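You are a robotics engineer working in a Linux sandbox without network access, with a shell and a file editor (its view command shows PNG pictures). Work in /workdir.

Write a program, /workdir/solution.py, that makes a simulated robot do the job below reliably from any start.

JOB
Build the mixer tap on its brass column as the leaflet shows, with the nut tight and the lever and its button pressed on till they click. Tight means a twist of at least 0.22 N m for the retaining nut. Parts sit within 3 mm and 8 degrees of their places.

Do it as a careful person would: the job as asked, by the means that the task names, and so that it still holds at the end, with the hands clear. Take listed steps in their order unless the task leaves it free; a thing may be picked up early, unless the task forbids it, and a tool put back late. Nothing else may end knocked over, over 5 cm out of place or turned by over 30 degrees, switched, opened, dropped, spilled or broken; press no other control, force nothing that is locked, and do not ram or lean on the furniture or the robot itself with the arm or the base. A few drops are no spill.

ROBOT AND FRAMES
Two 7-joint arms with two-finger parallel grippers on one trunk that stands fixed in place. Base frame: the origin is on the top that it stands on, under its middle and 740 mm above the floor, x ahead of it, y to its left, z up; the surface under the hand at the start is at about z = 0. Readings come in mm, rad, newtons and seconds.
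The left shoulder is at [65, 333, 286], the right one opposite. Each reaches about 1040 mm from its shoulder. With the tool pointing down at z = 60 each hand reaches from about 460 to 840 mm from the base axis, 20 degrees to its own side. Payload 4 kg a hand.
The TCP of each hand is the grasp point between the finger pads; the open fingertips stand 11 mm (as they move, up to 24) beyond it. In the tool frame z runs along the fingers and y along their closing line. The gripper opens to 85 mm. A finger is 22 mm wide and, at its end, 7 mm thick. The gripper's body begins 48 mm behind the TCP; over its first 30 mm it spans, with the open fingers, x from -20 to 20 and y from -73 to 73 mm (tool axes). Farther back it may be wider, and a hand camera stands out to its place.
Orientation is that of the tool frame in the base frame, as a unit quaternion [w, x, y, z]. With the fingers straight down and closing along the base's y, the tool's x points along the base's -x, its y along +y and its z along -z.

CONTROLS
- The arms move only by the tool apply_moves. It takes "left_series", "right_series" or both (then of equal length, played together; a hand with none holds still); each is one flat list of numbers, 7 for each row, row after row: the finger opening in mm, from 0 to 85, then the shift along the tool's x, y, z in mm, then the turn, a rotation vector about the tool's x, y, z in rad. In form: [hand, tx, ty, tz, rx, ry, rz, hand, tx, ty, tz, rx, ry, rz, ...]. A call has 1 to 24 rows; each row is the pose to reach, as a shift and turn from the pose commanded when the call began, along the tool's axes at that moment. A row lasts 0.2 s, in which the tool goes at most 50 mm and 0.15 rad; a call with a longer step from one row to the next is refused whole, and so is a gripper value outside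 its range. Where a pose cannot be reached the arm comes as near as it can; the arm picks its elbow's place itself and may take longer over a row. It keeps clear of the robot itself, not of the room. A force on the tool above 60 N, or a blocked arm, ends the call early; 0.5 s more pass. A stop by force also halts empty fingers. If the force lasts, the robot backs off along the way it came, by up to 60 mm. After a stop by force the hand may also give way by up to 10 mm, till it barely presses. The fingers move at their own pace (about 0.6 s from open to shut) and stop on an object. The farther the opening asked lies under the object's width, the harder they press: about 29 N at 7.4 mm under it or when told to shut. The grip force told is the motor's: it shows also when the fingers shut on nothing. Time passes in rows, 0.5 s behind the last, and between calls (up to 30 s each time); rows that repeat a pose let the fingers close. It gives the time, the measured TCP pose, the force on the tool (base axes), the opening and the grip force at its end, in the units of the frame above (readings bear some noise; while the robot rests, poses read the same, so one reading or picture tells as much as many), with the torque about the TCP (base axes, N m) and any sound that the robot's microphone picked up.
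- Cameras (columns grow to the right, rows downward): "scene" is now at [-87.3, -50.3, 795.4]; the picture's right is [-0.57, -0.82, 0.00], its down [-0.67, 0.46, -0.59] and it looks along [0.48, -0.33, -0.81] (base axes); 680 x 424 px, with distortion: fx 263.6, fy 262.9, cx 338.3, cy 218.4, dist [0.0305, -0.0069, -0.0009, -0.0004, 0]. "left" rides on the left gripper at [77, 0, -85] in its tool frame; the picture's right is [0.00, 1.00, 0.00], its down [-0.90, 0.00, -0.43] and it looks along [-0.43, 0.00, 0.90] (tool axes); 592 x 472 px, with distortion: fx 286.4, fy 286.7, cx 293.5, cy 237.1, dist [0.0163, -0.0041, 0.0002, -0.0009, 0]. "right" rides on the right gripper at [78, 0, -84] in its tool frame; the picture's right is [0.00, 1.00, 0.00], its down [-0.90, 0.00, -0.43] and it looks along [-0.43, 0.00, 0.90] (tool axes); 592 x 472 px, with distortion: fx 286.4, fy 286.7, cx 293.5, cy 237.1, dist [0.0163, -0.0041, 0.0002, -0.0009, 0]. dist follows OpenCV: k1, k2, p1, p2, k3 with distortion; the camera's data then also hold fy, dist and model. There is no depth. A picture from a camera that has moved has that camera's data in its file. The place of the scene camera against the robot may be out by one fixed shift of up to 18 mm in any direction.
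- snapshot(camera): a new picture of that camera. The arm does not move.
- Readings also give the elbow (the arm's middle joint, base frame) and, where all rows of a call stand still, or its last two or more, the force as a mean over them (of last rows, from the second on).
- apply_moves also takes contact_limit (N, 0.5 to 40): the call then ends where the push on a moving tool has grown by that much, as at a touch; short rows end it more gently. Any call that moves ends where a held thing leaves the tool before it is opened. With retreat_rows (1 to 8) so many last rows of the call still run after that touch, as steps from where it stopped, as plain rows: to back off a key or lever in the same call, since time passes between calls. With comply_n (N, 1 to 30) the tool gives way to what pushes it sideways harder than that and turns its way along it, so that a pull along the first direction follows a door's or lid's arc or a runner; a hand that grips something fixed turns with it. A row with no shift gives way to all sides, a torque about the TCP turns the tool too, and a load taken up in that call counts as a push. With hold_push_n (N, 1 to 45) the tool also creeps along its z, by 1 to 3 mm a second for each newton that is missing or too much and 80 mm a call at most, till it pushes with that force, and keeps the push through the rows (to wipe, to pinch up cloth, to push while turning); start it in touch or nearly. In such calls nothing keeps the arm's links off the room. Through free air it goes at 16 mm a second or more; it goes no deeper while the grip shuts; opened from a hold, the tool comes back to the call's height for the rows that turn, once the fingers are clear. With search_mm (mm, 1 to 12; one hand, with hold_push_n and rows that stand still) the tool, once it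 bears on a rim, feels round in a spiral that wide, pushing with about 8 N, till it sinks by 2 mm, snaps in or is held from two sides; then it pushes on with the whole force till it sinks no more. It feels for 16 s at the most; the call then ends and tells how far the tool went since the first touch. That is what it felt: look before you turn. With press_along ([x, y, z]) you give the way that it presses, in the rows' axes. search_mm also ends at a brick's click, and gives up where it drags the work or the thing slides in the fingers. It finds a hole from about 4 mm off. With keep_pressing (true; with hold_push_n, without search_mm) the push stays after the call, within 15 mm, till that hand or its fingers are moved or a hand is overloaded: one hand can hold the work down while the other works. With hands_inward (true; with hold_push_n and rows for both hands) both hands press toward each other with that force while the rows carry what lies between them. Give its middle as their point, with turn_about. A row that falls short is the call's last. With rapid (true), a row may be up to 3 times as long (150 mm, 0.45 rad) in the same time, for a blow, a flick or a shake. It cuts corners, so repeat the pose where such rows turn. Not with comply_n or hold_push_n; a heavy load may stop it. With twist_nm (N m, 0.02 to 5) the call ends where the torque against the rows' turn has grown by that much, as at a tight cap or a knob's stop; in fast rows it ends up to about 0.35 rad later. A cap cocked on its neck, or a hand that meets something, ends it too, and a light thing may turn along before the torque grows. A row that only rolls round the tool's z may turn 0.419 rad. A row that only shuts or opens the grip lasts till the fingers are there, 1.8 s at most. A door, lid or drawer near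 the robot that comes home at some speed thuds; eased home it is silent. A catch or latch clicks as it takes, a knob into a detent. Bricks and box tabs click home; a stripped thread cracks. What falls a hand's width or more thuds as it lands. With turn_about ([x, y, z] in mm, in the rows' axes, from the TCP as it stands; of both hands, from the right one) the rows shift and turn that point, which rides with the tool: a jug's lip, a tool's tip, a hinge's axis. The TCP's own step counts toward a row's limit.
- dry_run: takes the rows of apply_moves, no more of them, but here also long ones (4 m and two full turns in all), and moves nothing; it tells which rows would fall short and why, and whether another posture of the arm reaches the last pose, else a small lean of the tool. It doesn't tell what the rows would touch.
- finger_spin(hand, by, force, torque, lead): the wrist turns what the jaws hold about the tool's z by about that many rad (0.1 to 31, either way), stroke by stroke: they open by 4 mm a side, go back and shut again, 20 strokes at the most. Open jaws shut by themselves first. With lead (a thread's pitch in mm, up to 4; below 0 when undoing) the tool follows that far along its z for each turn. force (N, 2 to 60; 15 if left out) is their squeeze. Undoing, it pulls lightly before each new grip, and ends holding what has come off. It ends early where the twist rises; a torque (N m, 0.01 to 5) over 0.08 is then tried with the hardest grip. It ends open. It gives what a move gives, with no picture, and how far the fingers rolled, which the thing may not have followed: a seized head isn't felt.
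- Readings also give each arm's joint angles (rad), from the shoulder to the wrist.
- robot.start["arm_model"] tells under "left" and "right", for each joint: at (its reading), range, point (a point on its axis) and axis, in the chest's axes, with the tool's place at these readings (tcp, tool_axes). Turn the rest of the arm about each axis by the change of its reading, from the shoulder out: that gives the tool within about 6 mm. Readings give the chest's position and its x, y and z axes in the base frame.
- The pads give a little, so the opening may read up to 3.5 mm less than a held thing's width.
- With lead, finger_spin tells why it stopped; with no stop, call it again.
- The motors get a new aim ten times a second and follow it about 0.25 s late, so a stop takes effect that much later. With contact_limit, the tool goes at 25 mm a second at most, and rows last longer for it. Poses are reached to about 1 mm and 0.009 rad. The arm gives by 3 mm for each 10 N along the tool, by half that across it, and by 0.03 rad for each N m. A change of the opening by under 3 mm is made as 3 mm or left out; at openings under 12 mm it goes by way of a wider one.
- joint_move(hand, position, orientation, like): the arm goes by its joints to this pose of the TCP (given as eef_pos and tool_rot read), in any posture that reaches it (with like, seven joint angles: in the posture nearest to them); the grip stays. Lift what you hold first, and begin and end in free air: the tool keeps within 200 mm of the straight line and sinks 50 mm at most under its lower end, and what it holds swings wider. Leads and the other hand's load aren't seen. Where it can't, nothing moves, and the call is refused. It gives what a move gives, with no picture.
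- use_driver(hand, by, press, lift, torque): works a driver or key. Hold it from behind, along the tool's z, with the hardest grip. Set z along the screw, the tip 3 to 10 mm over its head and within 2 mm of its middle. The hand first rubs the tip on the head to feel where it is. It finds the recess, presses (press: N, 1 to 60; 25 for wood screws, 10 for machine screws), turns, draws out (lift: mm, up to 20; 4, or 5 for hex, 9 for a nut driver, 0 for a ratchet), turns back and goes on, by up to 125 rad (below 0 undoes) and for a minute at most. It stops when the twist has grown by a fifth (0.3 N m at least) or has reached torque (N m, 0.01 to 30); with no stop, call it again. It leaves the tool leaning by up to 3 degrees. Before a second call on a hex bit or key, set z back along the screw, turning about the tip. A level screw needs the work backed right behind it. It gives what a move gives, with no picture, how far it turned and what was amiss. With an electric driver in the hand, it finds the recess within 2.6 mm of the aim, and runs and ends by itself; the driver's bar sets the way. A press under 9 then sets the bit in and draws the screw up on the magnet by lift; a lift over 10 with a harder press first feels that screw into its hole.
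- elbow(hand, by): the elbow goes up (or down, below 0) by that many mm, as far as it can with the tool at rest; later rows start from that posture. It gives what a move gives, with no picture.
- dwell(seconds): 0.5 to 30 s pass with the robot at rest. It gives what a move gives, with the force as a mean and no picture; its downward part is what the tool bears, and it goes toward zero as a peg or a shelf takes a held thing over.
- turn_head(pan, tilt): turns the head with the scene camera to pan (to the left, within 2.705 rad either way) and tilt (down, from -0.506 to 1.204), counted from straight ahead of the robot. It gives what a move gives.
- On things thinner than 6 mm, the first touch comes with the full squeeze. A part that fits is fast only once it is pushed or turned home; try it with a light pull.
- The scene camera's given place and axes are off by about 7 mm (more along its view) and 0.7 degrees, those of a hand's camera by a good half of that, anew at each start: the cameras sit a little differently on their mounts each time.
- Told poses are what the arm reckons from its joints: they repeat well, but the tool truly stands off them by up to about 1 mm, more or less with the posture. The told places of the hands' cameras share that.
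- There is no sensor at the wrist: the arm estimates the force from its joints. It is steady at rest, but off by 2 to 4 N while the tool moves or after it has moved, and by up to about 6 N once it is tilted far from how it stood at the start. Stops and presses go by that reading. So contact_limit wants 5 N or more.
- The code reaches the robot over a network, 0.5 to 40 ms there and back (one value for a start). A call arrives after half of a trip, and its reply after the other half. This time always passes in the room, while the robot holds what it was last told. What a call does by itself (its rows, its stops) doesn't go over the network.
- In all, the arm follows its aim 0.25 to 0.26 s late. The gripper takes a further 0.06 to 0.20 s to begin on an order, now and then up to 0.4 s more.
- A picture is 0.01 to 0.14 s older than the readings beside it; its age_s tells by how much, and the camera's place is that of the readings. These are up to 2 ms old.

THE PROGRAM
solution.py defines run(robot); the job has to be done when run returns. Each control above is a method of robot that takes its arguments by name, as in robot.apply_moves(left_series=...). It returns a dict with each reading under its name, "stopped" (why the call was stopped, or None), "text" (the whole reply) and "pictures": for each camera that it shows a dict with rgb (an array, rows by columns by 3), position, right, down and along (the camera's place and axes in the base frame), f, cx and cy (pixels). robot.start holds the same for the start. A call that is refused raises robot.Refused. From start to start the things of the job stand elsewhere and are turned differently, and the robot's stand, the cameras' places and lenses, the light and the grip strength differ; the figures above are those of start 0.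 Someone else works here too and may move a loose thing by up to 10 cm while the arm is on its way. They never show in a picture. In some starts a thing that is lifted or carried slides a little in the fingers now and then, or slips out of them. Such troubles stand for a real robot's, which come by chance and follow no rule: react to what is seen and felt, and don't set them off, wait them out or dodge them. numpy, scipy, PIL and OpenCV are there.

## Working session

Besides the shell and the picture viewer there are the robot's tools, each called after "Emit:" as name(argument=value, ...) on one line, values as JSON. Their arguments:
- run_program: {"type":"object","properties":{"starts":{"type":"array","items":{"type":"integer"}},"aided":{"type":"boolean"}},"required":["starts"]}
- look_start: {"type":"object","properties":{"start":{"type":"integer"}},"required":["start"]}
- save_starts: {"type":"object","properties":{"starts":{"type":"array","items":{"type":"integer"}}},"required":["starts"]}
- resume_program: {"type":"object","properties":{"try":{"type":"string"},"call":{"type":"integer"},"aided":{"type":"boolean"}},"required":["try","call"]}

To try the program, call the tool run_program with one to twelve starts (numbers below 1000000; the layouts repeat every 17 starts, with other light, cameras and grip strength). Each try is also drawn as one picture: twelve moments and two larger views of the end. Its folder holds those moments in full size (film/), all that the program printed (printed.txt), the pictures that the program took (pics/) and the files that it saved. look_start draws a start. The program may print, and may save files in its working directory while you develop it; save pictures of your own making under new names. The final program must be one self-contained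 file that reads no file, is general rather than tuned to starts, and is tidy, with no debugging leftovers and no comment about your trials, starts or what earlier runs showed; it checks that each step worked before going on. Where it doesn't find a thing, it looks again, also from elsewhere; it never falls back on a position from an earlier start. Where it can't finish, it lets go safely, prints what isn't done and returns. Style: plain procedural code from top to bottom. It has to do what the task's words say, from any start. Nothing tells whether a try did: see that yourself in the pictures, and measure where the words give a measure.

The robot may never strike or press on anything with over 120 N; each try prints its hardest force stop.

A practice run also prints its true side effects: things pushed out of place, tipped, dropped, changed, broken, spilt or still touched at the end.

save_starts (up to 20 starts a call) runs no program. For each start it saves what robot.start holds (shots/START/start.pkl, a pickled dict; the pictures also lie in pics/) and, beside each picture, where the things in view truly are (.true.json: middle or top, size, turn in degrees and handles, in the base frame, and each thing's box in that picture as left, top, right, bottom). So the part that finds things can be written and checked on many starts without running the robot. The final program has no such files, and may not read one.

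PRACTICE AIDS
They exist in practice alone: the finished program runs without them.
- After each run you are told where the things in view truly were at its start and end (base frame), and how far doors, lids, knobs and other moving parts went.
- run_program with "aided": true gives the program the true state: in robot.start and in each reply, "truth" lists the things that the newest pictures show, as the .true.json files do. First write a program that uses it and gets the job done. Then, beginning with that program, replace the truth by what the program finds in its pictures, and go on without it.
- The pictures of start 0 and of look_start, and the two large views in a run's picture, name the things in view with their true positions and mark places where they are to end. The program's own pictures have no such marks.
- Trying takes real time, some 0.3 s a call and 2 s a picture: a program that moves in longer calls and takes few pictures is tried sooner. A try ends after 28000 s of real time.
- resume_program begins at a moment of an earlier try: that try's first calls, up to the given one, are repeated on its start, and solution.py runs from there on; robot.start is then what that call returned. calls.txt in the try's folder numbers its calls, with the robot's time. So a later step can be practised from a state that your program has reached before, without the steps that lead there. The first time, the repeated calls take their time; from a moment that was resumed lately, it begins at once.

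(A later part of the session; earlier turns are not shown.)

```bash
cd /workdir && cat src/l_build.py src/m_start.py src/n_main.py src/z_dev.py
```

```text
# ---------------------------------------------------------------- building the tap

# The leaflet's steps: the part, the height of the tap when its turn comes, the height of its underside when it is on,
# and how much higher it may seem to come to rest (a part can sink in the fingers) without having caught on an edge.
STEPS = (("foot ring", 98, 20, 18), ("glide ring", 98, 32, 18), ("spout", 98, 40, 9), ("glide ring", 98, 82, 9),
         ("cartridge", 98, 82, 8), ("nut", 152, 95.5, 9), ("limiter ring", 152, 121, 4.5), ("dome", 152, 90, 12),
         ("lever", 152, 137.4, 7), ("button", 164.4, 160, 2.5))
DEEPEST = 53.0                  # a ring that is let go here slides down by itself; deeper, the knuckles meet the column


def line_up_spout(goal, height):
    """Brings the hub upright over the column, by looking at it."""
    held = state["held"]
    for _ in range(3):
        before, held["pose"] = held["pose"], sight_hub()
        settle(held["hand"], *holding_at(goal, height))
        if np.linalg.norm(before[0] - held["pose"][0]) < 1.5:
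            return


def spout_enters(goal, entry):
    """Lowers the spout over the column's top. Gives whether the hub came along, and did not tip up in the fingers."""
    if lower(goal, entry - 10):
        return False
    hub = compose(inverse(state["held"]["pose"]), sight_hub())
    dbg('  lag', round((hub[0] + 42 * hub[1][:, 2])[2] - 42, 1)) #DBG
    return (hub[0] + 42 * hub[1][:, 2])[2] < 42 + 4.5


def aims(name, goal):
    """Where to bring the part down, try after try, and how widely it may then feel round."""
    if name != "spout":
        return [(goal, 4), (goal, 7)]
    # A hub that catches on its tube's side still finds its way; on the far side it tips up and wedges.
    shifts = ((-0.4, 0, 0), (-1.4, 0, 0), (-0.9, 1.2, 0), (-0.9, -1.2, 0), (0.7, 0, 0))
    return [(compose(goal, (np.array(shift), turn([0, -0.013, 0]))), 3) for shift in shifts]


def insert(name, goal, slack, slides):
    """Lowers the held part onto the tap, feeling its way where it catches. Gives whether it is on."""
    hand, entry, clicks = state["held"]["hand"], state["top"] - goal[0][2], state["clicks"]
    for aim, reach in aims(name, goal):
        aim = stress(name, aim) #DBG
        if name == "spout":
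            line_up_spout(aim, entry + 14)
        settle(hand, *holding_at(aim, entry + 9))
        truth_hold() #DBG
        if name != "spout" or spout_enters(aim, entry):
            touched, before = lower(aim, 0 if slides else -8), np.inf
            dbg(' lowered', touched, round(height_over(goal), 1)) #DBG
            while touched and 2 < height_over(goal) < before - 1.5 and state["clicks"] == clicks:
                before = height_over(goal)
                feel(reach)
                dbg(' felt', round(height_over(goal), 1)) #DBG
                truth_hold() #DBG
            if height_over(goal) > slack: look(hand); tag('down', name) #DBG
            if state["clicks"] > clicks or (touched or slides) and height_over(goal) <= slack:
                return True
        rise(hand, state["top"] + 14)
    return False


def put_on(name, seat, slack):
    """Takes the part and puts it on the tap."""
    slides = seat < DEEPEST and name != "spout"
    depth = DEEPEST if slides else seat
    entry = state["top"] - depth
    goal = pick_up(name, seats(name, depth), entry + 14)
    hand = state["held"]["hand"]
    travel(hand, *holding_at(goal, entry + (26 if name == "spout" else 16)))
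    if not insert(name, goal, slack, slides):
        raise Trouble("the %s does not go on" % name)
    let_go(max(state["top"], seat + PARTS[name]["height"]) + 12, 40 * (name == "spout"))
    look(hand); tag('left', name) #DBG


def over_tap(height, opening):
    """The handiest hand, and its upright pose with the fingertips at this height on the column's axis."""
    options = [(strain(hand, column + UP * 200, down(yaw)) + 0.5 * state["parked"][hand], hand, column, down(yaw))
               for hand, column in state["column"].items() for yaw in bearing(state["front"][:, 0]) + np.arange(8) * np.pi / 4]
    _, hand, column, axes = min(options, key=lambda option: option[0])
    return hand, (column + UP * (height + fingertip(opening)), axes)


def tighten():
    """Screws the nut down till it is tight."""
    hand, tool = over_tap(103.5, 51)
    travel(hand, *raised(tool, 65), 66)
    if follow(hand, line(pose(hand), tool, 4), contact_limit=8):
        raise Trouble("the fingers did not get round the nut")
    settle(hand, *tool)
    stops = 0
    for torque in (0.33, 0.33, 0.33, 0.33, 0.27, 0.27, 0.27):
        reply = call("finger_spin", hand=hand, by=12.0, force=20, torque=torque, lead=0 if stops else 1.5)
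        dbg(' spin', reply['stopped'], reply.get('fingers rolled'), reply.get('strokes'), round(pose(hand)[0][2] - tool[0][2], 1), reply['text'][:0]) #DBG
        stops = stops + 1 if reply["stopped"] and "torque" in reply["stopped"] else 0
        if stops == 2:
            break
    state["opening"][hand] = 66
    set_opening(hand, 66)
    rise(hand, state["top"] + 12)
    if stops < 2:
        raise Trouble("the nut did not get tight")


def press_home(name, top, force, clicks):
    """Presses on the part with shut fingertips till it has clicked."""
    hand, tool = over_tap(top, 0)
    for push in (force, force + 10):
        if state["clicks"] > clicks:
            return
        travel(hand, *raised(tool, 25), 0)
        set_opening(hand, 0)
        follow(hand, line(pose(hand), raised(tool, -8), 2.5), contact_limit=6)
        dbg(' touch', round(pose(hand)[0][2] - tool[0][2], 1), state['clicks']) #DBG
        call("apply_moves", **series(hand, pose(hand), [pose(hand)] * 12, 0), hold_push_n=push)
        dbg(' pressed', round(pose(hand)[0][2] - tool[0][2], 1), state['clicks']) #DBG
        rise(hand, top + 20)
    if state["clicks"] == clicks:
        raise Trouble("the %s did not click" % name)


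def spout_yaw():
    """By how much the mounted spout is turned from the front, as a picture of its tube shows."""
    tube = np.array([[100, 0, 85.0], [148, 0, 101.0]])

    def placed(numbers, seen):
        return state["column"][seen["camera"]], turn(numbers[0] * UP) @ state["front"], None

    for distance in (330, 380, 430):
        view = look_at(state["plate"] + np.linspace(*tube, 8) @ state["front"].T + 25 * UP, distance)
        if view:
            tag('yaw', 'spout') #DBG
            (yaw,), met = max((fit([view], lambda eye: flanks(eye, *tube, 9, GREYER, 20), placed, [guess], (5, 3, 2))
                               for guess in np.arange(-2, 2, 0.04)), key=lambda each: each[1])
            dbg(' spout yaw', round(np.degrees(yaw), 1), round(met, 2), [t['yaw'] for t in view['truth'] or [] if 'swivel' in t['name']]) #DBG
            if met > 0.35:
                return yaw
            state["poor eyes"].append(camera_pose(view)[0])
    raise Trouble("the tube of the mounted spout cannot be made out")


def swing_spout(yaw):
    """Takes the mounted spout by its tube, which is turned this far from the front, and swings it back."""
    options = []
    for (hand, column), side, lean in product(state["column"].items(), (0, np.pi), (-0.3, 0, 0.3)):
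        grip = backed((np.array([130, 0, 84]), down(side, lean)), fingertip(21))
        arc = [compose((column, turn(angle * UP) @ state["front"]), grip) for angle in np.linspace(yaw, 0, 3 + int(abs(yaw) / 0.08))]
        cost = way_cost(hand, [arc[-1], raised(arc[-1], 65)], hand_balls(50), True) + strain(hand, *arc[0])
        if np.isfinite(cost) and can_follow(hand, arc):
            options.append((cost, hand, arc))
    if not options:
        raise Trouble("no hand can take the mounted spout")
    _, hand, arc = min(options, key=lambda option: option[0])
    travel(hand, *raised(arc[0], 65), 50)
    if not follow(hand, line(pose(hand), arc[0], 4), contact_limit=7):
        set_opening(hand, 0)
        follow(hand, arc + [arc[-1]], contact_limit=15)
        set_opening(hand, 50)
    rise(hand, 142)


def straighten_spout():
    """Sees to it that the mounted spout points to the front."""
    for tolerance in (0.018, 0.03, 0.03, 0.03):
        yaw = spout_yaw()
        if abs(yaw) < tolerance:
            return
        swing_spout(yaw)
    raise Trouble("the spout does not point to the front")


def recover():
    """After a trouble: notes where a part was lost, lifts the hands, and stands a held part on the bench."""
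    held = state["held"]
    if held and lost():
        state["last seen"] = (carried()[0] * [1, 1, 0], turn(bearing(carried()[1][:, 0]) * UP))
        state["held"], state["doubts"] = None, []
    for hand in HANDS:
        if not state["parked"][hand]:
            tool = pose(hand)
            if tool[0][2] < 100 and not held:
                move(hand, *backed(tool, HOVER), step=15)
            rise(hand, state["top"] + 14)
    if state["held"]:
        hand, grip = held["hand"], inverse(held["pose"])
        balls = hand_balls(approach_opening(held["name"], held["width"]))
        goals = free_places(held["name"])[hand]
        if not goals:
            raise Trouble("there is no free place for the %s" % held["name"])
        set_down(min(goals, key=lambda goal: way_cost(hand, [raised(compose(goal, grip), z) for z in (2, 40, 100)], balls, True)))


def make_room():
    """Moves aside the parts that the spout would hang over, since a hand could hardly get them out from there."""
    for _ in range(6):
        suspects = [(score, name, frame) for name, *_ in STEPS[3:] for score, *frame in leads(name)[:2]
                    if score > 0.6 * leads(name)[0][0] and spout_gap(part_balls(name, frame)) < 28]
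        dbg(' room', [(round(float(s), 2), n, np.round(f[0])) for s, n, f in suspects]) #DBG
        if not suspects:
            return
        _, name, frame = max(suspects, key=lambda each: each[0])
        found = inspect(name, *frame)
        if not found or spout_gap(part_balls(name, found[0])) > 32:
            doubt(name, frame[0], 0.5)
            continue
        state["last seen"] = found[0]
        try:
            set_down(pick_up(name, free_places(name), 100))
        except Trouble as trouble:
            print("Trying again, since %s." % trouble)
            recover()
        survey(320)


def do_step(name, top, seat, slack):
    state.update({"top": top, "bad grips": [], "poor eyes": []})
    if name == "spout":
        make_room()
    state.pop("last seen", None)
    clicks = state["clicks"]
    for tries_left in range(9, -1, -1):
        try:
            put_on(name, seat, slack)
            break
        except Trouble as trouble:
            if not tries_left:
                raise
            print("Trying again, since %s." % trouble)
            recover()
    state["built"].append(name)
    state["top"] = max(top, seat + PARTS[name]["height"])
    if name == "spout":
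        straighten_spout()
    if name == "nut":
        tighten()
    if name == "lever":
        press_home(name, 165.5, 26, clicks)
    if name == "button":
        press_home(name, 175, 14, clicks)
    state["done"] += 1


# ---------------------------------------------------------------- getting ready

def find_plate():
    """Finds the plate in the first pictures or, failing that, in new ones."""
    views = [as_view(camera, picture) for camera, picture in state["reply"]["pictures"].items()]
    score, middle, yaw = max((spot_plate(view) for view in views), key=lambda each: each[0])
    dbg('plate', round(score, 2), middle) #DBG
    for pan, tilt in product((0, -0.7, 0.7), (0.95, 0.7)):
        if score > 2.3:
            break
        for hand in HANDS:
            park(hand)
        call("turn_head", pan=pan, tilt=tilt)
        score, middle, yaw = max((spot_plate(look(camera)) for camera in ("scene",) + HANDS), key=lambda each: each[0])
    if score <= 2.3:
        raise Trouble("the plate with the column was not found")
    state["plate"], state["front"] = middle * [1, 1, 0], turn((yaw + np.pi) * UP)
    state["leaflet"] = leaflet_block(state["plate"] + 65 * heading(yaw), yaw, 260)


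def plate_views(hand, poses):
    views = []
    for tool in poses:
        if can_follow(hand, [tool]):
            travel(hand, *tool, 85)
            call("dwell", seconds=0.5)
            views.append(look(hand))
            tag('cal') #DBG
    return views


def calibrate(hand):
    """Looks at the plate from all round, to learn the column's place and how this hand's camera sits."""
    middle, yaw = state["plate"], bearing(-state["front"][:, 0])
    azimuth = bearing(middle - shoulder(hand))
    views = plate_views(hand, [(middle + 200 * UP, down(azimuth + roll)) for roll in (-2.4, -0.8, 0.8, 2.4)])
    state["offset"][hand] = told_offset(views)
    guesses = [middle] + [place for score, place, _ in map(spot_plate, views) if score > 1.5]
    guesses.append(np.median(guesses, axis=0))
    middle, yaw, mount, met = max((fit_plate(views, guess, yaw, np.zeros(6)) for guess in guesses), key=lambda each: each[3])
    if met > 0.5:
        state["plate"] = middle
        views += plate_views(hand, [(middle + height * UP - back * heading(yaw), down(yaw, lean))
                                    for height, lean, back in ((135, 0, 0), (150, 0.45, 30), (150, -0.3, 60))])
        state["offset"][hand] = told_offset(views)
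        middle, yaw, mount, met = fit_plate(views, middle, yaw, mount)
    dbg('cal', hand, len(views), np.round(middle, 1), round(met, 2), np.round(mount[:3], 1)) #DBG
    if met <= 0.5:
        raise Trouble("the %s camera does not show the plate's marks" % hand)
    state["mount"][hand], state["column"][hand] = mount, middle
    state["plate"], state["front"] = middle, turn((yaw + np.pi) * UP)
    return views


def get_ready(robot):
    state.update(robot=robot, reply=robot.start, model=robot.start["arm_model"], chest=np.array(robot.start["chest position"]),
                 opening=dict.fromkeys(HANDS, 85.0), mount=dict.fromkeys(HANDS + ("scene",), np.zeros(6)), column={}, bench={},
                 offset=dict.fromkeys(HANDS + ("scene",), np.zeros(3)), parked=dict.fromkeys(HANDS, False), built=[], top=STEPS[0][1], held=None, clicks=0, done=0)
    find_plate()
    for hand in HANDS:
        park(hand)
    views = []
    for hand in HANDS:
        if np.hypot(*(state["plate"] - shoulder(hand))[:2]) < 620:
            views += calibrate(hand)
    state["leaflet"] = find_leaflet(views)
    survey(320)
    state["leaflet"] = find_leaflet(views + state["views"])


def leave():
    """Stands a part that is still held on the bench, and takes both hands well clear."""
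    for action in [recover] + [lambda hand=hand: park(hand) for hand in HANDS]:
        try:
            action()
        except Trouble as trouble:
            print("While leaving, %s." % trouble)


def run(robot):
    try:
        get_ready(robot)
        for step in STEPS:
            dbg('==',step[0],'call',CALLS[0],'t',state['reply']['t'],'q3',state['q3']); state['q3']=0 #DBG
            do_step(*step)
        straighten_spout()
        print("The tap is built.")
    except Trouble as trouble:
        print("Giving up, since %s." % trouble)
        print("Not done: %s." % ", ".join([name for name, *_ in STEPS[state["done"]:]] or ["the last check"]))
    leave()


import pickle,time,resource
LOG=[]; CALLS=[0]; TRACE=[]; OUT=open('log.txt','w'); SUM=[]
RENAME={'spout':'swivel spout','cartridge':'mixer cartridge','nut':'retaining nut','dome':'cover dome','lever':'tap lever','button':'cover button'}
def dbg(*a): OUT.write(' '.join(map(str,a))+'\n'); OUT.flush()
_print=print
def print(*a): dbg(*a); SUM.append(' '.join(map(str,a))[:70])
def note(v): v['tag']=''; v['truth']=state.get('snap truth') or state['reply'].get('truth'); v['call']=CALLS[0]; LOG.append(v)
def tag(*a):
    LOG[-1]['tag']=' '.join(a[::-1])
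    if state['held']: LOG[-1]['held']=dict(state['held'])
def true_held():
    h=state['held']; ts=[t for t in state['reply'].get('truth') or [] if t['name']==RENAME.get(h['name'],h['name'])]
    if not ts: return None
    tool=pose(h['hand']); t=min(ts,key=lambda t:np.linalg.norm(t['centre']-tool[0]))
    return tool[1].T@(t['centre']-tool[0]),t
def trace(name,r):
    CALLS[0]+=1
    if r.get('stopped') and name!='finger_spin' and 'changed by as much' not in r['stopped']: dbg('  STOP',CALLS[0],name,r['stopped'][:120])
    if r.get('heard'): dbg('  HEARD',CALLS[0],r['heard'])
    if name=='snapshot': state['snap truth']=r.get('truth')
    if 't' not in r: return
    h=state.get('held')
    TRACE.append(dict(call=CALLS[0],name=name,t=r['t'],stopped=r.get('stopped'),heard=r.get('heard'),held=h and (h['hand'],h['name']),truth=h and r.get('truth'),
        **{k:(pose(k),r[k+'_width'],r[k+'_contact_force'],r[k+'_torque'],r[k+'_grip_force']) for k in HANDS}))
    for k in HANDS: state['q3']=max(state.get('q3',0),abs(r[k+'_joint angles'][2]))
    x=h and true_held()
    if x and state['opening'][h['hand']]==0:
        if 'c0' not in h: h['c0']=h['c1']=x[0]
        if np.linalg.norm(x[0]-h['c1'])>1.8:
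            dbg('  SLID',CALLS[0],name,np.round(x[0]-h['c0'],1),'tilt',x[1]['tilt'],'z',x[1]['foot_top_z'],'w',r[h['hand']+'_width']); h['c1']=x[0]
def true_pose(t):
    n=t['name']; c=np.array(t['centre'],float); A=turn(np.radians(t['yaw']-90)*UP)
    if n=='swivel spout': A=A@turn([0,np.radians(t['tilt']),0]); return c-A@[73,0,39.5],A
    c[2]=t['foot_top_z'][0]
    if n=='tap lever': c=c-37*A[:,0]
    if n=='mixer cartridge': c=c-2*A[:,0]
    return c,A
def truth_lying(name,ly,label='lying'):
    ts=[t for t in state['reply'].get('truth') or [] if t['name']==RENAME.get(name,name)]
    if not ts: return
    t=min(ts,key=lambda t:np.linalg.norm(true_pose(t)[0]-ly[0])); p,A=true_pose(t)
    dbg('  T',label,np.round(ly[0]-p,1),'tilt',round(float(np.degrees(np.arccos(min(1,ly[1][2,2]))))),t['tilt'],('yaw %.0f'%np.degrees(wrap(bearing(ly[1][:,0])-bearing(A[:,0]))) if name in KEYED else ''))
def truth_hold(): h=state['held']; truth_lying(h['name'],compose(pose(h['hand']),h['pose']),'hold')
STRESS=0; YAWS=[]; RNG=np.random.default_rng(int(time.time()*1000)%100000)
def stress(name,aim):
    if name=='cartridge' and YAWS: a=YAWS.pop(0); dbg(' stress yaw',a); return aim[0],turn(np.radians(a)*UP)@aim[1]
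    if not STRESS: return aim
    d=heading(RNG.uniform(0,6.28))*STRESS*(0.5 if name=='spout' else 1); dbg(' stress',np.round(d@aim[1],1))
    return aim[0]+d,aim[1]
def save():
    log=[{k:(cv2.imencode('.png',x)[1] if k=='rgb' else x) for k,x in v.items() if k in('camera','rgb','told','lens','dist','tool','width','tag','truth','call','held','bench')} for v in LOG]
    pickle.dump(dict(log=log,trace=TRACE,**{k:state.get(k) for k in('mount','offset','column','front','model','chest','plate','leaflet')}),open('data.pkl','wb'))
_run=run
def run(robot):
    np.set_printoptions(precision=2,suppress=True); t0=time.time()
    try: _run(robot)
    except Exception:
        import traceback; dbg('CRASH',traceback.format_exc()[-900:]); _print('CRASH')
    finally:
        save()
    dbg('calls',CALLS[0],'pics',len(LOG),'q3',state['q3'],'t',state['reply']['t'],'real',round(time.time()-t0),'cpu',round(time.process_time()),'MB',resource.getrusage(0).ru_maxrss//1024)
    _print(' | '.join(SUM[-4:]))
```

```bash
cd /workdir && cat dev.py t_fall.py src/y4.py src/y3.py | head -260; cat ed.py; ls runs | tail -30
```

```text
import pickle,json,glob,time,sys
for f in sorted(glob.glob('/workdir/src/[a-s]_*.py')): exec(compile(open(f).read(),f,'exec'))
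from mont import mont
np.set_printoptions(precision=2,suppress=True,linewidth=200)
def fresh():
    state.setdefault('bench',{})
    state.update(mount={c:np.zeros(6) for c in ('left','right','scene')},offset={c:np.zeros(3) for c in ('left','right','scene')})
fresh()
def load(f):
    d=pickle.load(open(f,'rb'))
    d['log']=[View(v,rgb=cv2.imdecode(v['rgb'],1)) for v in d['log']]
    state.update(model=d['model'],chest=d['chest'])
    L=d['log']
    for a,b in zip(L,L[1:]):
        if a.get('truth') is not None and b.get('truth'):
            a['truth']=a['truth']+[t for t in b['truth'] if t['foot_top_z'][0]<10 and not any(u['name']==t['name'] and (t['name']!='glide ring' or np.linalg.norm(np.subtract(u['centre'],t['centre']))<30) for u in a['truth'])]
    return d
def bgr(v): return np.ascontiguousarray(v['rgb'][:,:,::-1])

RUNS=sorted(glob.glob('/workdir/runs/00[89]_*/data.pkl'),key=lambda f:int(f.split('start')[1].split('/')[0]))
def draw(v,pts,size=400,margin=20,extra=None,box=None):
    px=project(v,pts); 
    if box is None:
        c=(px.max(0)+px.min(0))/2; r=(px.max(0)-px.min(0)).max()/2+margin
    else: c,r=box
    k=size/(2*r); M=np.array([[k,0,size/2-k*c[0]],[0,k,size/2-k*c[1]]])
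    im=cv2.warpAffine(np.clip(shades(v)[:,:,2::-1]*[100,120,100],0,255).astype(np.uint8),M,(size,size),flags=cv2.INTER_CUBIC)
    for p in px@M[:,:2].T+M[:,2]: cv2.circle(im,(int(p[0]*8),int(p[1]*8)),8,(255,0,255),-1,cv2.LINE_AA,3)
    if extra is not None:
        for p in extra@M[:,:2].T+M[:,2]: cv2.circle(im,(int(p[0]*8),int(p[1]*8)),8,(0,255,255),-1,cv2.LINE_AA,3)
    return im
from scipy.optimize import least_squares
def geofit(views,outline,placed,guess,reaches,prior):
    """outline(x,eye)->(rows,visible); everything may depend on x"""
    x=np.array(guess,float); guess=x.copy(); prior=np.array(prior,float)
    for reach in reaches:
        E=[]
        for v in views:
            p,A,m=placed(x,v); eye=A.T@(camera_pose(v,m)[0]-p)
            rows,vis=outline(x,eye); vis=vis&in_sight(v,p+rows[:,:3]@A.T)
            if not vis.any(): continue
            r=rows[vis]; px=project(v,p+r[:,:3]@A.T,m); n=left_of(px,project(v,p+(r[:,:3]+0.1*r[:,3:6])@A.T,m))
            o,s=find_edges(v,px,n,r[:,6:],reach); E.append((v,eye,vis,px+n*o[:,None],n,np.clip((s-0.04)/0.12,0,1)))
        def res(x):
            out=[]
            for v,eye,vis,f,n,w in E:
                p,A,m=placed(x,v); r=outline(x,eye)[0][vis]
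                out.append(w*np.sum((project(v,p+r[:,:3]@A.T,m)-f)*n,1))
            return np.concatenate(out+[(x-guess)/prior*0.3])
        s=least_squares(res,x,loss='cauchy',f_scale=max(0.4,reach/4),x_scale=prior,max_nfev=12); x=s.x
    r=s.fun[:-len(x)]
    return x,float(np.median(np.abs(r))),E

import os
CAL=pickle.load(open('/workdir/cal.pkl','rb'))
_cache={}
def layout(i):
    if i not in _cache: _cache[i]=load(RUNS[i])
    d=_cache[i]; fresh(); state['bench']={}; state.update(model=d['model'],chest=d['chest'])
    state['column']={}
    for h,(c,yaw,m) in CAL[i].items(): state['mount'][h]=m; state['column'][h]=c; state['front']=turn((yaw+np.pi)*UP); state['plate']=c
    state.update(built=[],top=98,held=None,parked={h:True for h in HANDS},leaflet=leaflet_block(state['plate']+[65,0,0],0,260))
    for v in d['log']: 
        if v['tag'] in('cal','survey'): colours(v)
    return d
def seen_truth(d,v,name):
    ts=[t for t in (v['truth'] or []) if t['name']==name] or d['truth'][name]
    return min(ts,key=lambda t:np.linalg.norm(project(v,np.array(t['centre']))-[293,190]))
def crop(v,c,r,size=300,gain=1):
    px=project(v,np.array(c,float)); k=size/(2*r*286/np.linalg.norm(camera_pose(v)[0]-c)); M=np.array([[k,0,size/2-k*px[0]],[0,k,size/2-k*px[1]]])
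    return cv2.warpAffine(np.clip(shades(v)[:,:,2::-1]*[100,120,100]*gain,0,255).astype(np.uint8),M,(size,size),flags=cv2.INTER_CUBIC)
def true_pose(t):
    n=t['name']; c=np.array(t['centre'],float); A=turn(np.radians(t['yaw']-90)*UP)
    if n=='swivel spout': A=A@turn([0,np.radians(t['tilt']),0]); return c-A@[73,0,39.5],A
    c[2]=t['foot_top_z'][0]
    if n=='tap lever': c=c-37*A[:,0]
    if n=='mixer cartridge': c=c-2*A[:,0]
    return c,A
NAMES={'foot ring': 'foot ring', 'glide ring': 'glide ring', 'swivel spout': 'spout', 'mixer cartridge': 'cartridge', 'retaining nut': 'nut', 'limiter ring': 'limiter ring', 'cover dome': 'dome', 'tap lever': 'lever', 'cover button': 'button'}

def dbg(*a): print(*a)
def trace(*a): pass
def note(*a): pass
def tag(*a): pass
def run_data(r):
    f=glob.glob(f'/workdir/runs/{r}*/data.pkl')[0]; d=load(f); state['bench']={}
    state.update({k:d[k] for k in('mount','column','front','plate','leaflet')}); state.update(built=[],top=98,held=None,parked={h:True for h in HANDS},doubts=[]); state['poor eyes']=[]; state['bad grips']=[]
    for v in d['log']:
        if v['tag'] in('cal',''): colours(v)
    fresh(); state['mount']=dict(d['mount'])
    if d.get('offset'): state['offset']=d['offset']
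    else: recal(d,f)
    return d
def recal(d,f):
    g=f.replace('data.pkl','recal.pkl')
    if not os.path.exists(g):
        out={}
        for h in d['column']:
            V=[v for v in d['log'] if v['camera']==h and v['tag']=='cal']; state['offset'][h]=told_offset(V)
            out[h]=(state['offset'][h],)+fit_plate(V,d['column'][h]-state['offset'][h]*[1,1,0],bearing(-state['front'][:,0]),d['mount'][h])
        pickle.dump(out,open(g,'wb'))
    for h,(e,c,yaw,m,met) in pickle.load(open(g,'rb')).items(): state['offset'][h]=e; state['column'][h]=c; state['mount'][h]=m
PLATE={}
def plate_true(start):
    if not PLATE:
        for i in range(17):
            c=np.mean([x[0] for x in CAL[i].values()],0); PLATE[i]=np.array([round((c[0]-35)/50)*50+35,round((c[1]-15)/50)*50+15,0.])
    return PLATE[start%17]
def shot(s):
    r=pickle.load(open(f'/workdir/shots/{s}/start.pkl','rb')); fresh(); state['bench']={}; state['reply']=r
    return [as_view(c,p) for c,p in r['pictures'].items()]
def all_runs(first=8):
    """yields (label, data) with state set up"""
    for i in range(17):
        if first>9: break
        d=layout(i); state['doubts']=[]; state['views']=[v for v in d['log'] if v['camera'] in CAL[i]]
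        state['leaflet']=find_leaflet([v for v in state['views'] if v['tag'] in('cal','survey')])
        d['views']=state['views']; yield f'L{i}',d
        _cache.pop(i)
    for f in sorted(glob.glob('/workdir/runs/0*/data.pkl')):
        r=f.split('/')[3]
        if int(r[:3])<max(first,23): continue
        d=run_data(r)
        if not d['column']: continue
        d['views']=[v for v in d['log'] if v['camera'] in d['column']]; yield r[1:3]+'_'+r.split('start')[1],d
def lk_crop(d,i,n,size=220):
    v=d['log'][i]; eye=camera_pose(v)[0]; t=min([t for t in v['truth'] if NAMES.get(t['name'])==n],key=lambda t:np.hypot(*(t['centre']-eye)[:2])); c=np.array(t['centre'])
    R={'lever':65,'spout':115,'button':25,'cartridge':38,'limiter ring':30}.get(n,45)
    im=crop(v,c,R,size); px=project(v,c); r=R*286/np.linalg.norm(eye-c); k=size/(2*r); M=np.array([[k,0,size/2-k*px[0]],[0,k,size/2-k*px[1]]])
    return np.vstack([im,cv2.cvtColor((cv2.warpAffine(likeness(v,PARTS[n]['tint']),M,(size,size))*255).astype(np.uint8),8)])
def get(lab):
    return layout(int(lab[1:])) if lab[0]=='L' else run_data('0%s_start%s'%tuple(lab.split('_')))
exec(open('dev.py').read())
def sil(v,name,p,A,c,R,size=230):
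    im=crop(v,c,R,size); px=project(v,np.array(c,float)); k=size/(2*R*286/np.linalg.norm(camera_pose(v)[0]-c))
    yy,xx=np.mgrid[:size,:size]; pix=np.stack([(xx-size/2)/k+px[0],(yy-size/2)/k+px[1]],-1).reshape(-1,2)
    eye=camera_pose(v)[0]; rays=on_plane(v,pix,-50)-eye; rays=np.float32(rays/np.linalg.norm(rays,axis=1,keepdims=True))
    for b in BODIES[name]:
        m=covered(b,p[None],A[None],eye,rays,0).reshape(size,size).astype(np.uint8)
        cv2.drawContours(im,cv2.findContours(m,cv2.RETR_LIST,cv2.CHAIN_APPROX_NONE)[0],-1,(255,0,255),1)
    return im
def tilt_of(A): return round(float(np.degrees(np.arccos(np.clip(A[2,2],-1,1)))))
if __name__=='__main__' and sys.argv[0]=='t_fall.py':
  ims=[]
  for f in sorted(glob.glob('runs/036*/data.pkl')):
    lab='36_'+f.split('start')[1].split('/')[0]; d=get(lab); L=d['log']
    for i,v in enumerate(L):
        if 'toppled' in v['tag'] and 'toppled' not in L[i-1]['tag']:
            n=v['tag'][:-8]; eye=camera_pose(v)[0]
            ts=[t for t in v['truth'] if NAMES.get(t['name'])==n]
            if not ts: continue
            t=min(ts,key=lambda t:np.linalg.norm(t['centre']-eye)); c=np.array(t['centre'],float)
            V=L[i-1:i+2]; t0=time.time()
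            found=poses_at(n,V,c+[6,-5,0]); s,p,A=found[0]
            print(lab,i,n,t['tilt'],[(round(float(s),2),tilt_of(A)) for s,p,A in found],np.round(p+A@extent(n)[0]-c,1),round(time.time()-t0,1))
            R={'spout':115,'button':18,'cartridge':48,'limiter ring':28}.get(n,42)
            for w in V[:2]: im=sil(w,n,p,A,c,R); cv2.putText(im,f"{lab} {i} t{t['tilt']} {tilt_of(A)}",(3,14),0,0.45,(0,255,255),1); ims.append(im)
  mont(ims,'v/a.png',8,230)
def T(name,place):
    ts=[t for v in LOG[-4:] for t in v['truth'] or [] if t['name']==RENAME.get(name,name)]
    return min(ts,key=lambda t:np.linalg.norm((t['centre']-place)[:2])) if ts else None
def run(robot):
    global turns_left
    np.set_printoptions(precision=2,suppress=True); real=turns_left
    try:
        get_ready(robot); state['poor eyes']=[]; state['bad grips']=[]
        k=int(abs(state['plate'][1])+state['plate'][0]//50*7)//50
        names=['button','nut','dome','lever','glide ring','cartridge','limiter ring','foot ring']
        for name in [names[(k+i)%8] for i in range(8)]:
            dbg('==',name,CALLS[0]); state['bad grips']=[]; state['poor eyes']=[]; state.pop('last seen',None)
            try:
                lying,_=locate(name); place=lying[0]+lying[1]@extent(name)[0]; want=lying
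                targets={'lever':[np.pi-0.9]}.get(name,[np.pi/2]+[np.pi]*(name in('button','nut','dome')))
                for target in targets+[0,0,0]:
                    views=study(name,place); t=T(name,place); found=poses_at(name,views,place)
                    s,p,A=found[0]; place=p+A@extent(name)[0]
                    dbg('POSE',name,len(LOG)-4,'true',t and t['tilt'],[(round(float(s),2),round(np.degrees(tilt_of(A)))) for s,p,A in found],t and np.round(place-t['centre'],1))
                    if not t: break
                    tt=np.radians(t['tilt']); flip=turn([0,np.pi,0])
                    if name not in RINGS: found=[f for f in found if abs(tilt_of(f[2])-tt)<0.5] or found
                    s,p,A=found[0]
                    if name in('nut','dome') and A[:,2]@want[1][:,2]<-0.3: p,A=compose((p,A),(UP*PARTS[name]['height'],flip))
                    if min(abs(tilt_of(A)-x) for x in(0,np.pi/2,np.pi))<0.25 and name not in('lever','spout'):
                        x=min((0,np.pi/2,np.pi),key=lambda x:abs(tilt_of(A)-x)); c=p+A@extent(name)[0]; A=turn(bearing(A[:,2])*UP)@turn([0,x,0]); p=c-A@extent(name)[0]; p[2]=sag(name,A)
                    if target==0 and (tt<0.2 or name in RINGS and tt>2.9): break
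                    turns_left=real if target==0 else (lambda n,a,b:0 if (abs(tilt_of(a)-target)<0.07 and (n!='lever' or a[2,0]>0)) else np.inf)
                    state['views']=state['views'][-30:]
                    turn_up(name,(p,A),views); want=state['last seen']; place=want[0]+want[1]@extent(name)[0]
            except Trouble as e:
                dbg('TROUBLE',name,e); recover()
            survey(320)
    except Exception:
        import traceback; dbg('CRASH',traceback.format_exc()[-900:])
    finally: save()


import pickle,time,resource
LOG=[]; CALLS=[0]; TRACE=[]; OUT=open('log.txt','w'); SUM=[]
RENAME={'spout':'swivel spout','cartridge':'mixer cartridge','nut':'retaining nut','dome':'cover dome','lever':'tap lever','button':'cover button'}
def dbg(*a): OUT.write(' '.join(map(str,a))+'\n'); OUT.flush()
_print=print
def print(*a): dbg(*a); SUM.append(' '.join(map(str,a))[:70])
def note(v): v['tag']=''; v['truth']=state.get('snap truth') or state['reply'].get('truth'); v['call']=CALLS[0]; LOG.append(v)
def tag(*a):
    LOG[-1]['tag']=' '.join(a[::-1])
    if state['held']: LOG[-1]['held']=dict(state['held'])
def true_held():
    h=state['held']; ts=[t for t in state['reply'].get('truth') or [] if t['name']==RENAME.get(h['name'],h['name'])]
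    if not ts: return None
    tool=pose(h['hand']); t=min(ts,key=lambda t:np.linalg.norm(t['centre']-tool[0]))
    return tool[1].T@(t['centre']-tool[0]),t
def trace(name,r):
    CALLS[0]+=1
    if r.get('stopped') and name!='finger_spin' and 'changed by as much' not in r['stopped']: dbg('  STOP',CALLS[0],name,r['stopped'][:120])
    if r.get('heard'): dbg('  HEARD',CALLS[0],r['heard'])
    if name=='snapshot': state['snap truth']=r.get('truth')
    if 't' not in r: return
    h=state.get('held')
    TRACE.append(dict(call=CALLS[0],name=name,t=r['t'],stopped=r.get('stopped'),heard=r.get('heard'),held=h and (h['hand'],h['name']),truth=h and r.get('truth'),
        **{k:(pose(k),r[k+'_width'],r[k+'_contact_force'],r[k+'_torque'],r[k+'_grip_force']) for k in HANDS}))
    for k in HANDS: state['q3']=max(state.get('q3',0),abs(r[k+'_joint angles'][2]))
    x=h and true_held()
    if x and state['opening'][h['hand']]==0:
        if 'c0' not in h: h['c0']=h['c1']=x[0]
        if np.linalg.norm(x[0]-h['c1'])>1.8:
            dbg('  SLID',CALLS[0],name,np.round(x[0]-h['c0'],1),'tilt',x[1]['tilt'],'z',x[1]['foot_top_z'],'w',r[h['hand']+'_width']); h['c1']=x[0]
def true_pose(t):
    n=t['name']; c=np.array(t['centre'],float); A=turn(np.radians(t['yaw']-90)*UP)
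    if n=='swivel spout': A=A@turn([0,np.radians(t['tilt']),0]); return c-A@[73,0,39.5],A
    c[2]=t['foot_top_z'][0]
    if n=='tap lever': c=c-37*A[:,0]
    if n=='mixer cartridge': c=c-2*A[:,0]
    return c,A
def truth_lying(name,ly,label='lying'):
    ts=[t for t in state['reply'].get('truth') or [] if t['name']==RENAME.get(name,name)]
    if not ts: return
    t=min(ts,key=lambda t:np.linalg.norm(true_pose(t)[0]-ly[0])); p,A=true_pose(t)
    dbg('  T',label,np.round(ly[0]-p,1),'tilt',round(float(np.degrees(np.arccos(min(1,ly[1][2,2]))))),t['tilt'],('yaw %.0f'%np.degrees(wrap(bearing(ly[1][:,0])-bearing(A[:,0]))) if name in KEYED else ''))
def truth_hold(): h=state['held']; truth_lying(h['name'],compose(pose(h['hand']),h['pose']),'hold')
STRESS=0.0; YAWS=[]; RNG=np.random.default_rng(int(time.time()*1000)%100000)
def stress(name,aim):
    if name=='cartridge' and YAWS: a=YAWS.pop(0); dbg(' stress yaw',a); return aim[0],turn(np.radians(a)*UP)@aim[1]
    if not STRESS: return aim
    d=heading(RNG.uniform(0,6.28))*STRESS*(0.5 if name=='spout' else 1); dbg(' stress',np.round(d@aim[1],1))
    return aim[0]+d,aim[1]
def save():
    log=[{k:(cv2.imencode('.png',x)[1] if k=='rgb' else x) for k,x in v.items() if k in('camera','rgb','told','lens','dist','tool','width','tag','truth','call','held','bench')} for v in LOG]
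    pickle.dump(dict(log=log,trace=TRACE,**{k:state.get(k) for k in('mount','offset','column','front','model','chest','plate','leaflet')}),open('data.pkl','wb'))

def restore(robot,folder,built,top,held=None):
    np.set_printoptions(precision=2,suppress=True)
    d=pickle.load(open('/workdir/runs/'+folder+'/data.pkl','rb'))
    state.update(robot=robot,reply=robot.start,opening=dict.fromkeys(HANDS,85.0),bench={},parked=dict.fromkeys(HANDS,True),built=built,top=top,held=None,clicks=0,doubts=[],views=[],q3=0,
        **{k:d[k] for k in('mount','offset','column','front','model','chest','plate','leaflet')})
    state['bad grips']=[]; state['poor eyes']=[]
    if held:
        v=[v for v in d['log'] if v.get('held') and v['call']<=held][-1] if held>0 else [v for v in d['log'] if v.get('held') and v['call']>=-held][0]
        state['held']={k:v['held'][k] for k in('hand','name','pose')}; h=state['held']['hand']; state['opening'][h]=0; state['parked'][h]=False
    return d
def st(h):
def sub(f,a,b,n=1):
    f='/workdir/src/'+f if '/' not in f else f
    s=open(f).read(); assert a in s,(f,a); assert n==0 or s.count(a)==n,(f,a,s.count(a)); open(f,'w').write(s.replace(a,b))
def between(f,a,b,new):
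    f='/workdir/src/'+f
    s=open(f).read(); i=s.index(a); j=s.index(b,i+1) if b else len(s); open(f,'w').write(s[:i]+new+s[j:])
033_start170
033_start187
034_start204
034_start207
034_start209
034_start213
034_start215
034_start219
035_start211
035_start212
035_start218
035_start221
035_start238
035_start255
036_start205
036_start206
036_start208
036_start210
036_start214
036_start216
037_start1004
037_start1005
037_start1007
037_start1009
037_start1013
037_start1015
038_start207
038_start209
038_start212
038_start217
```

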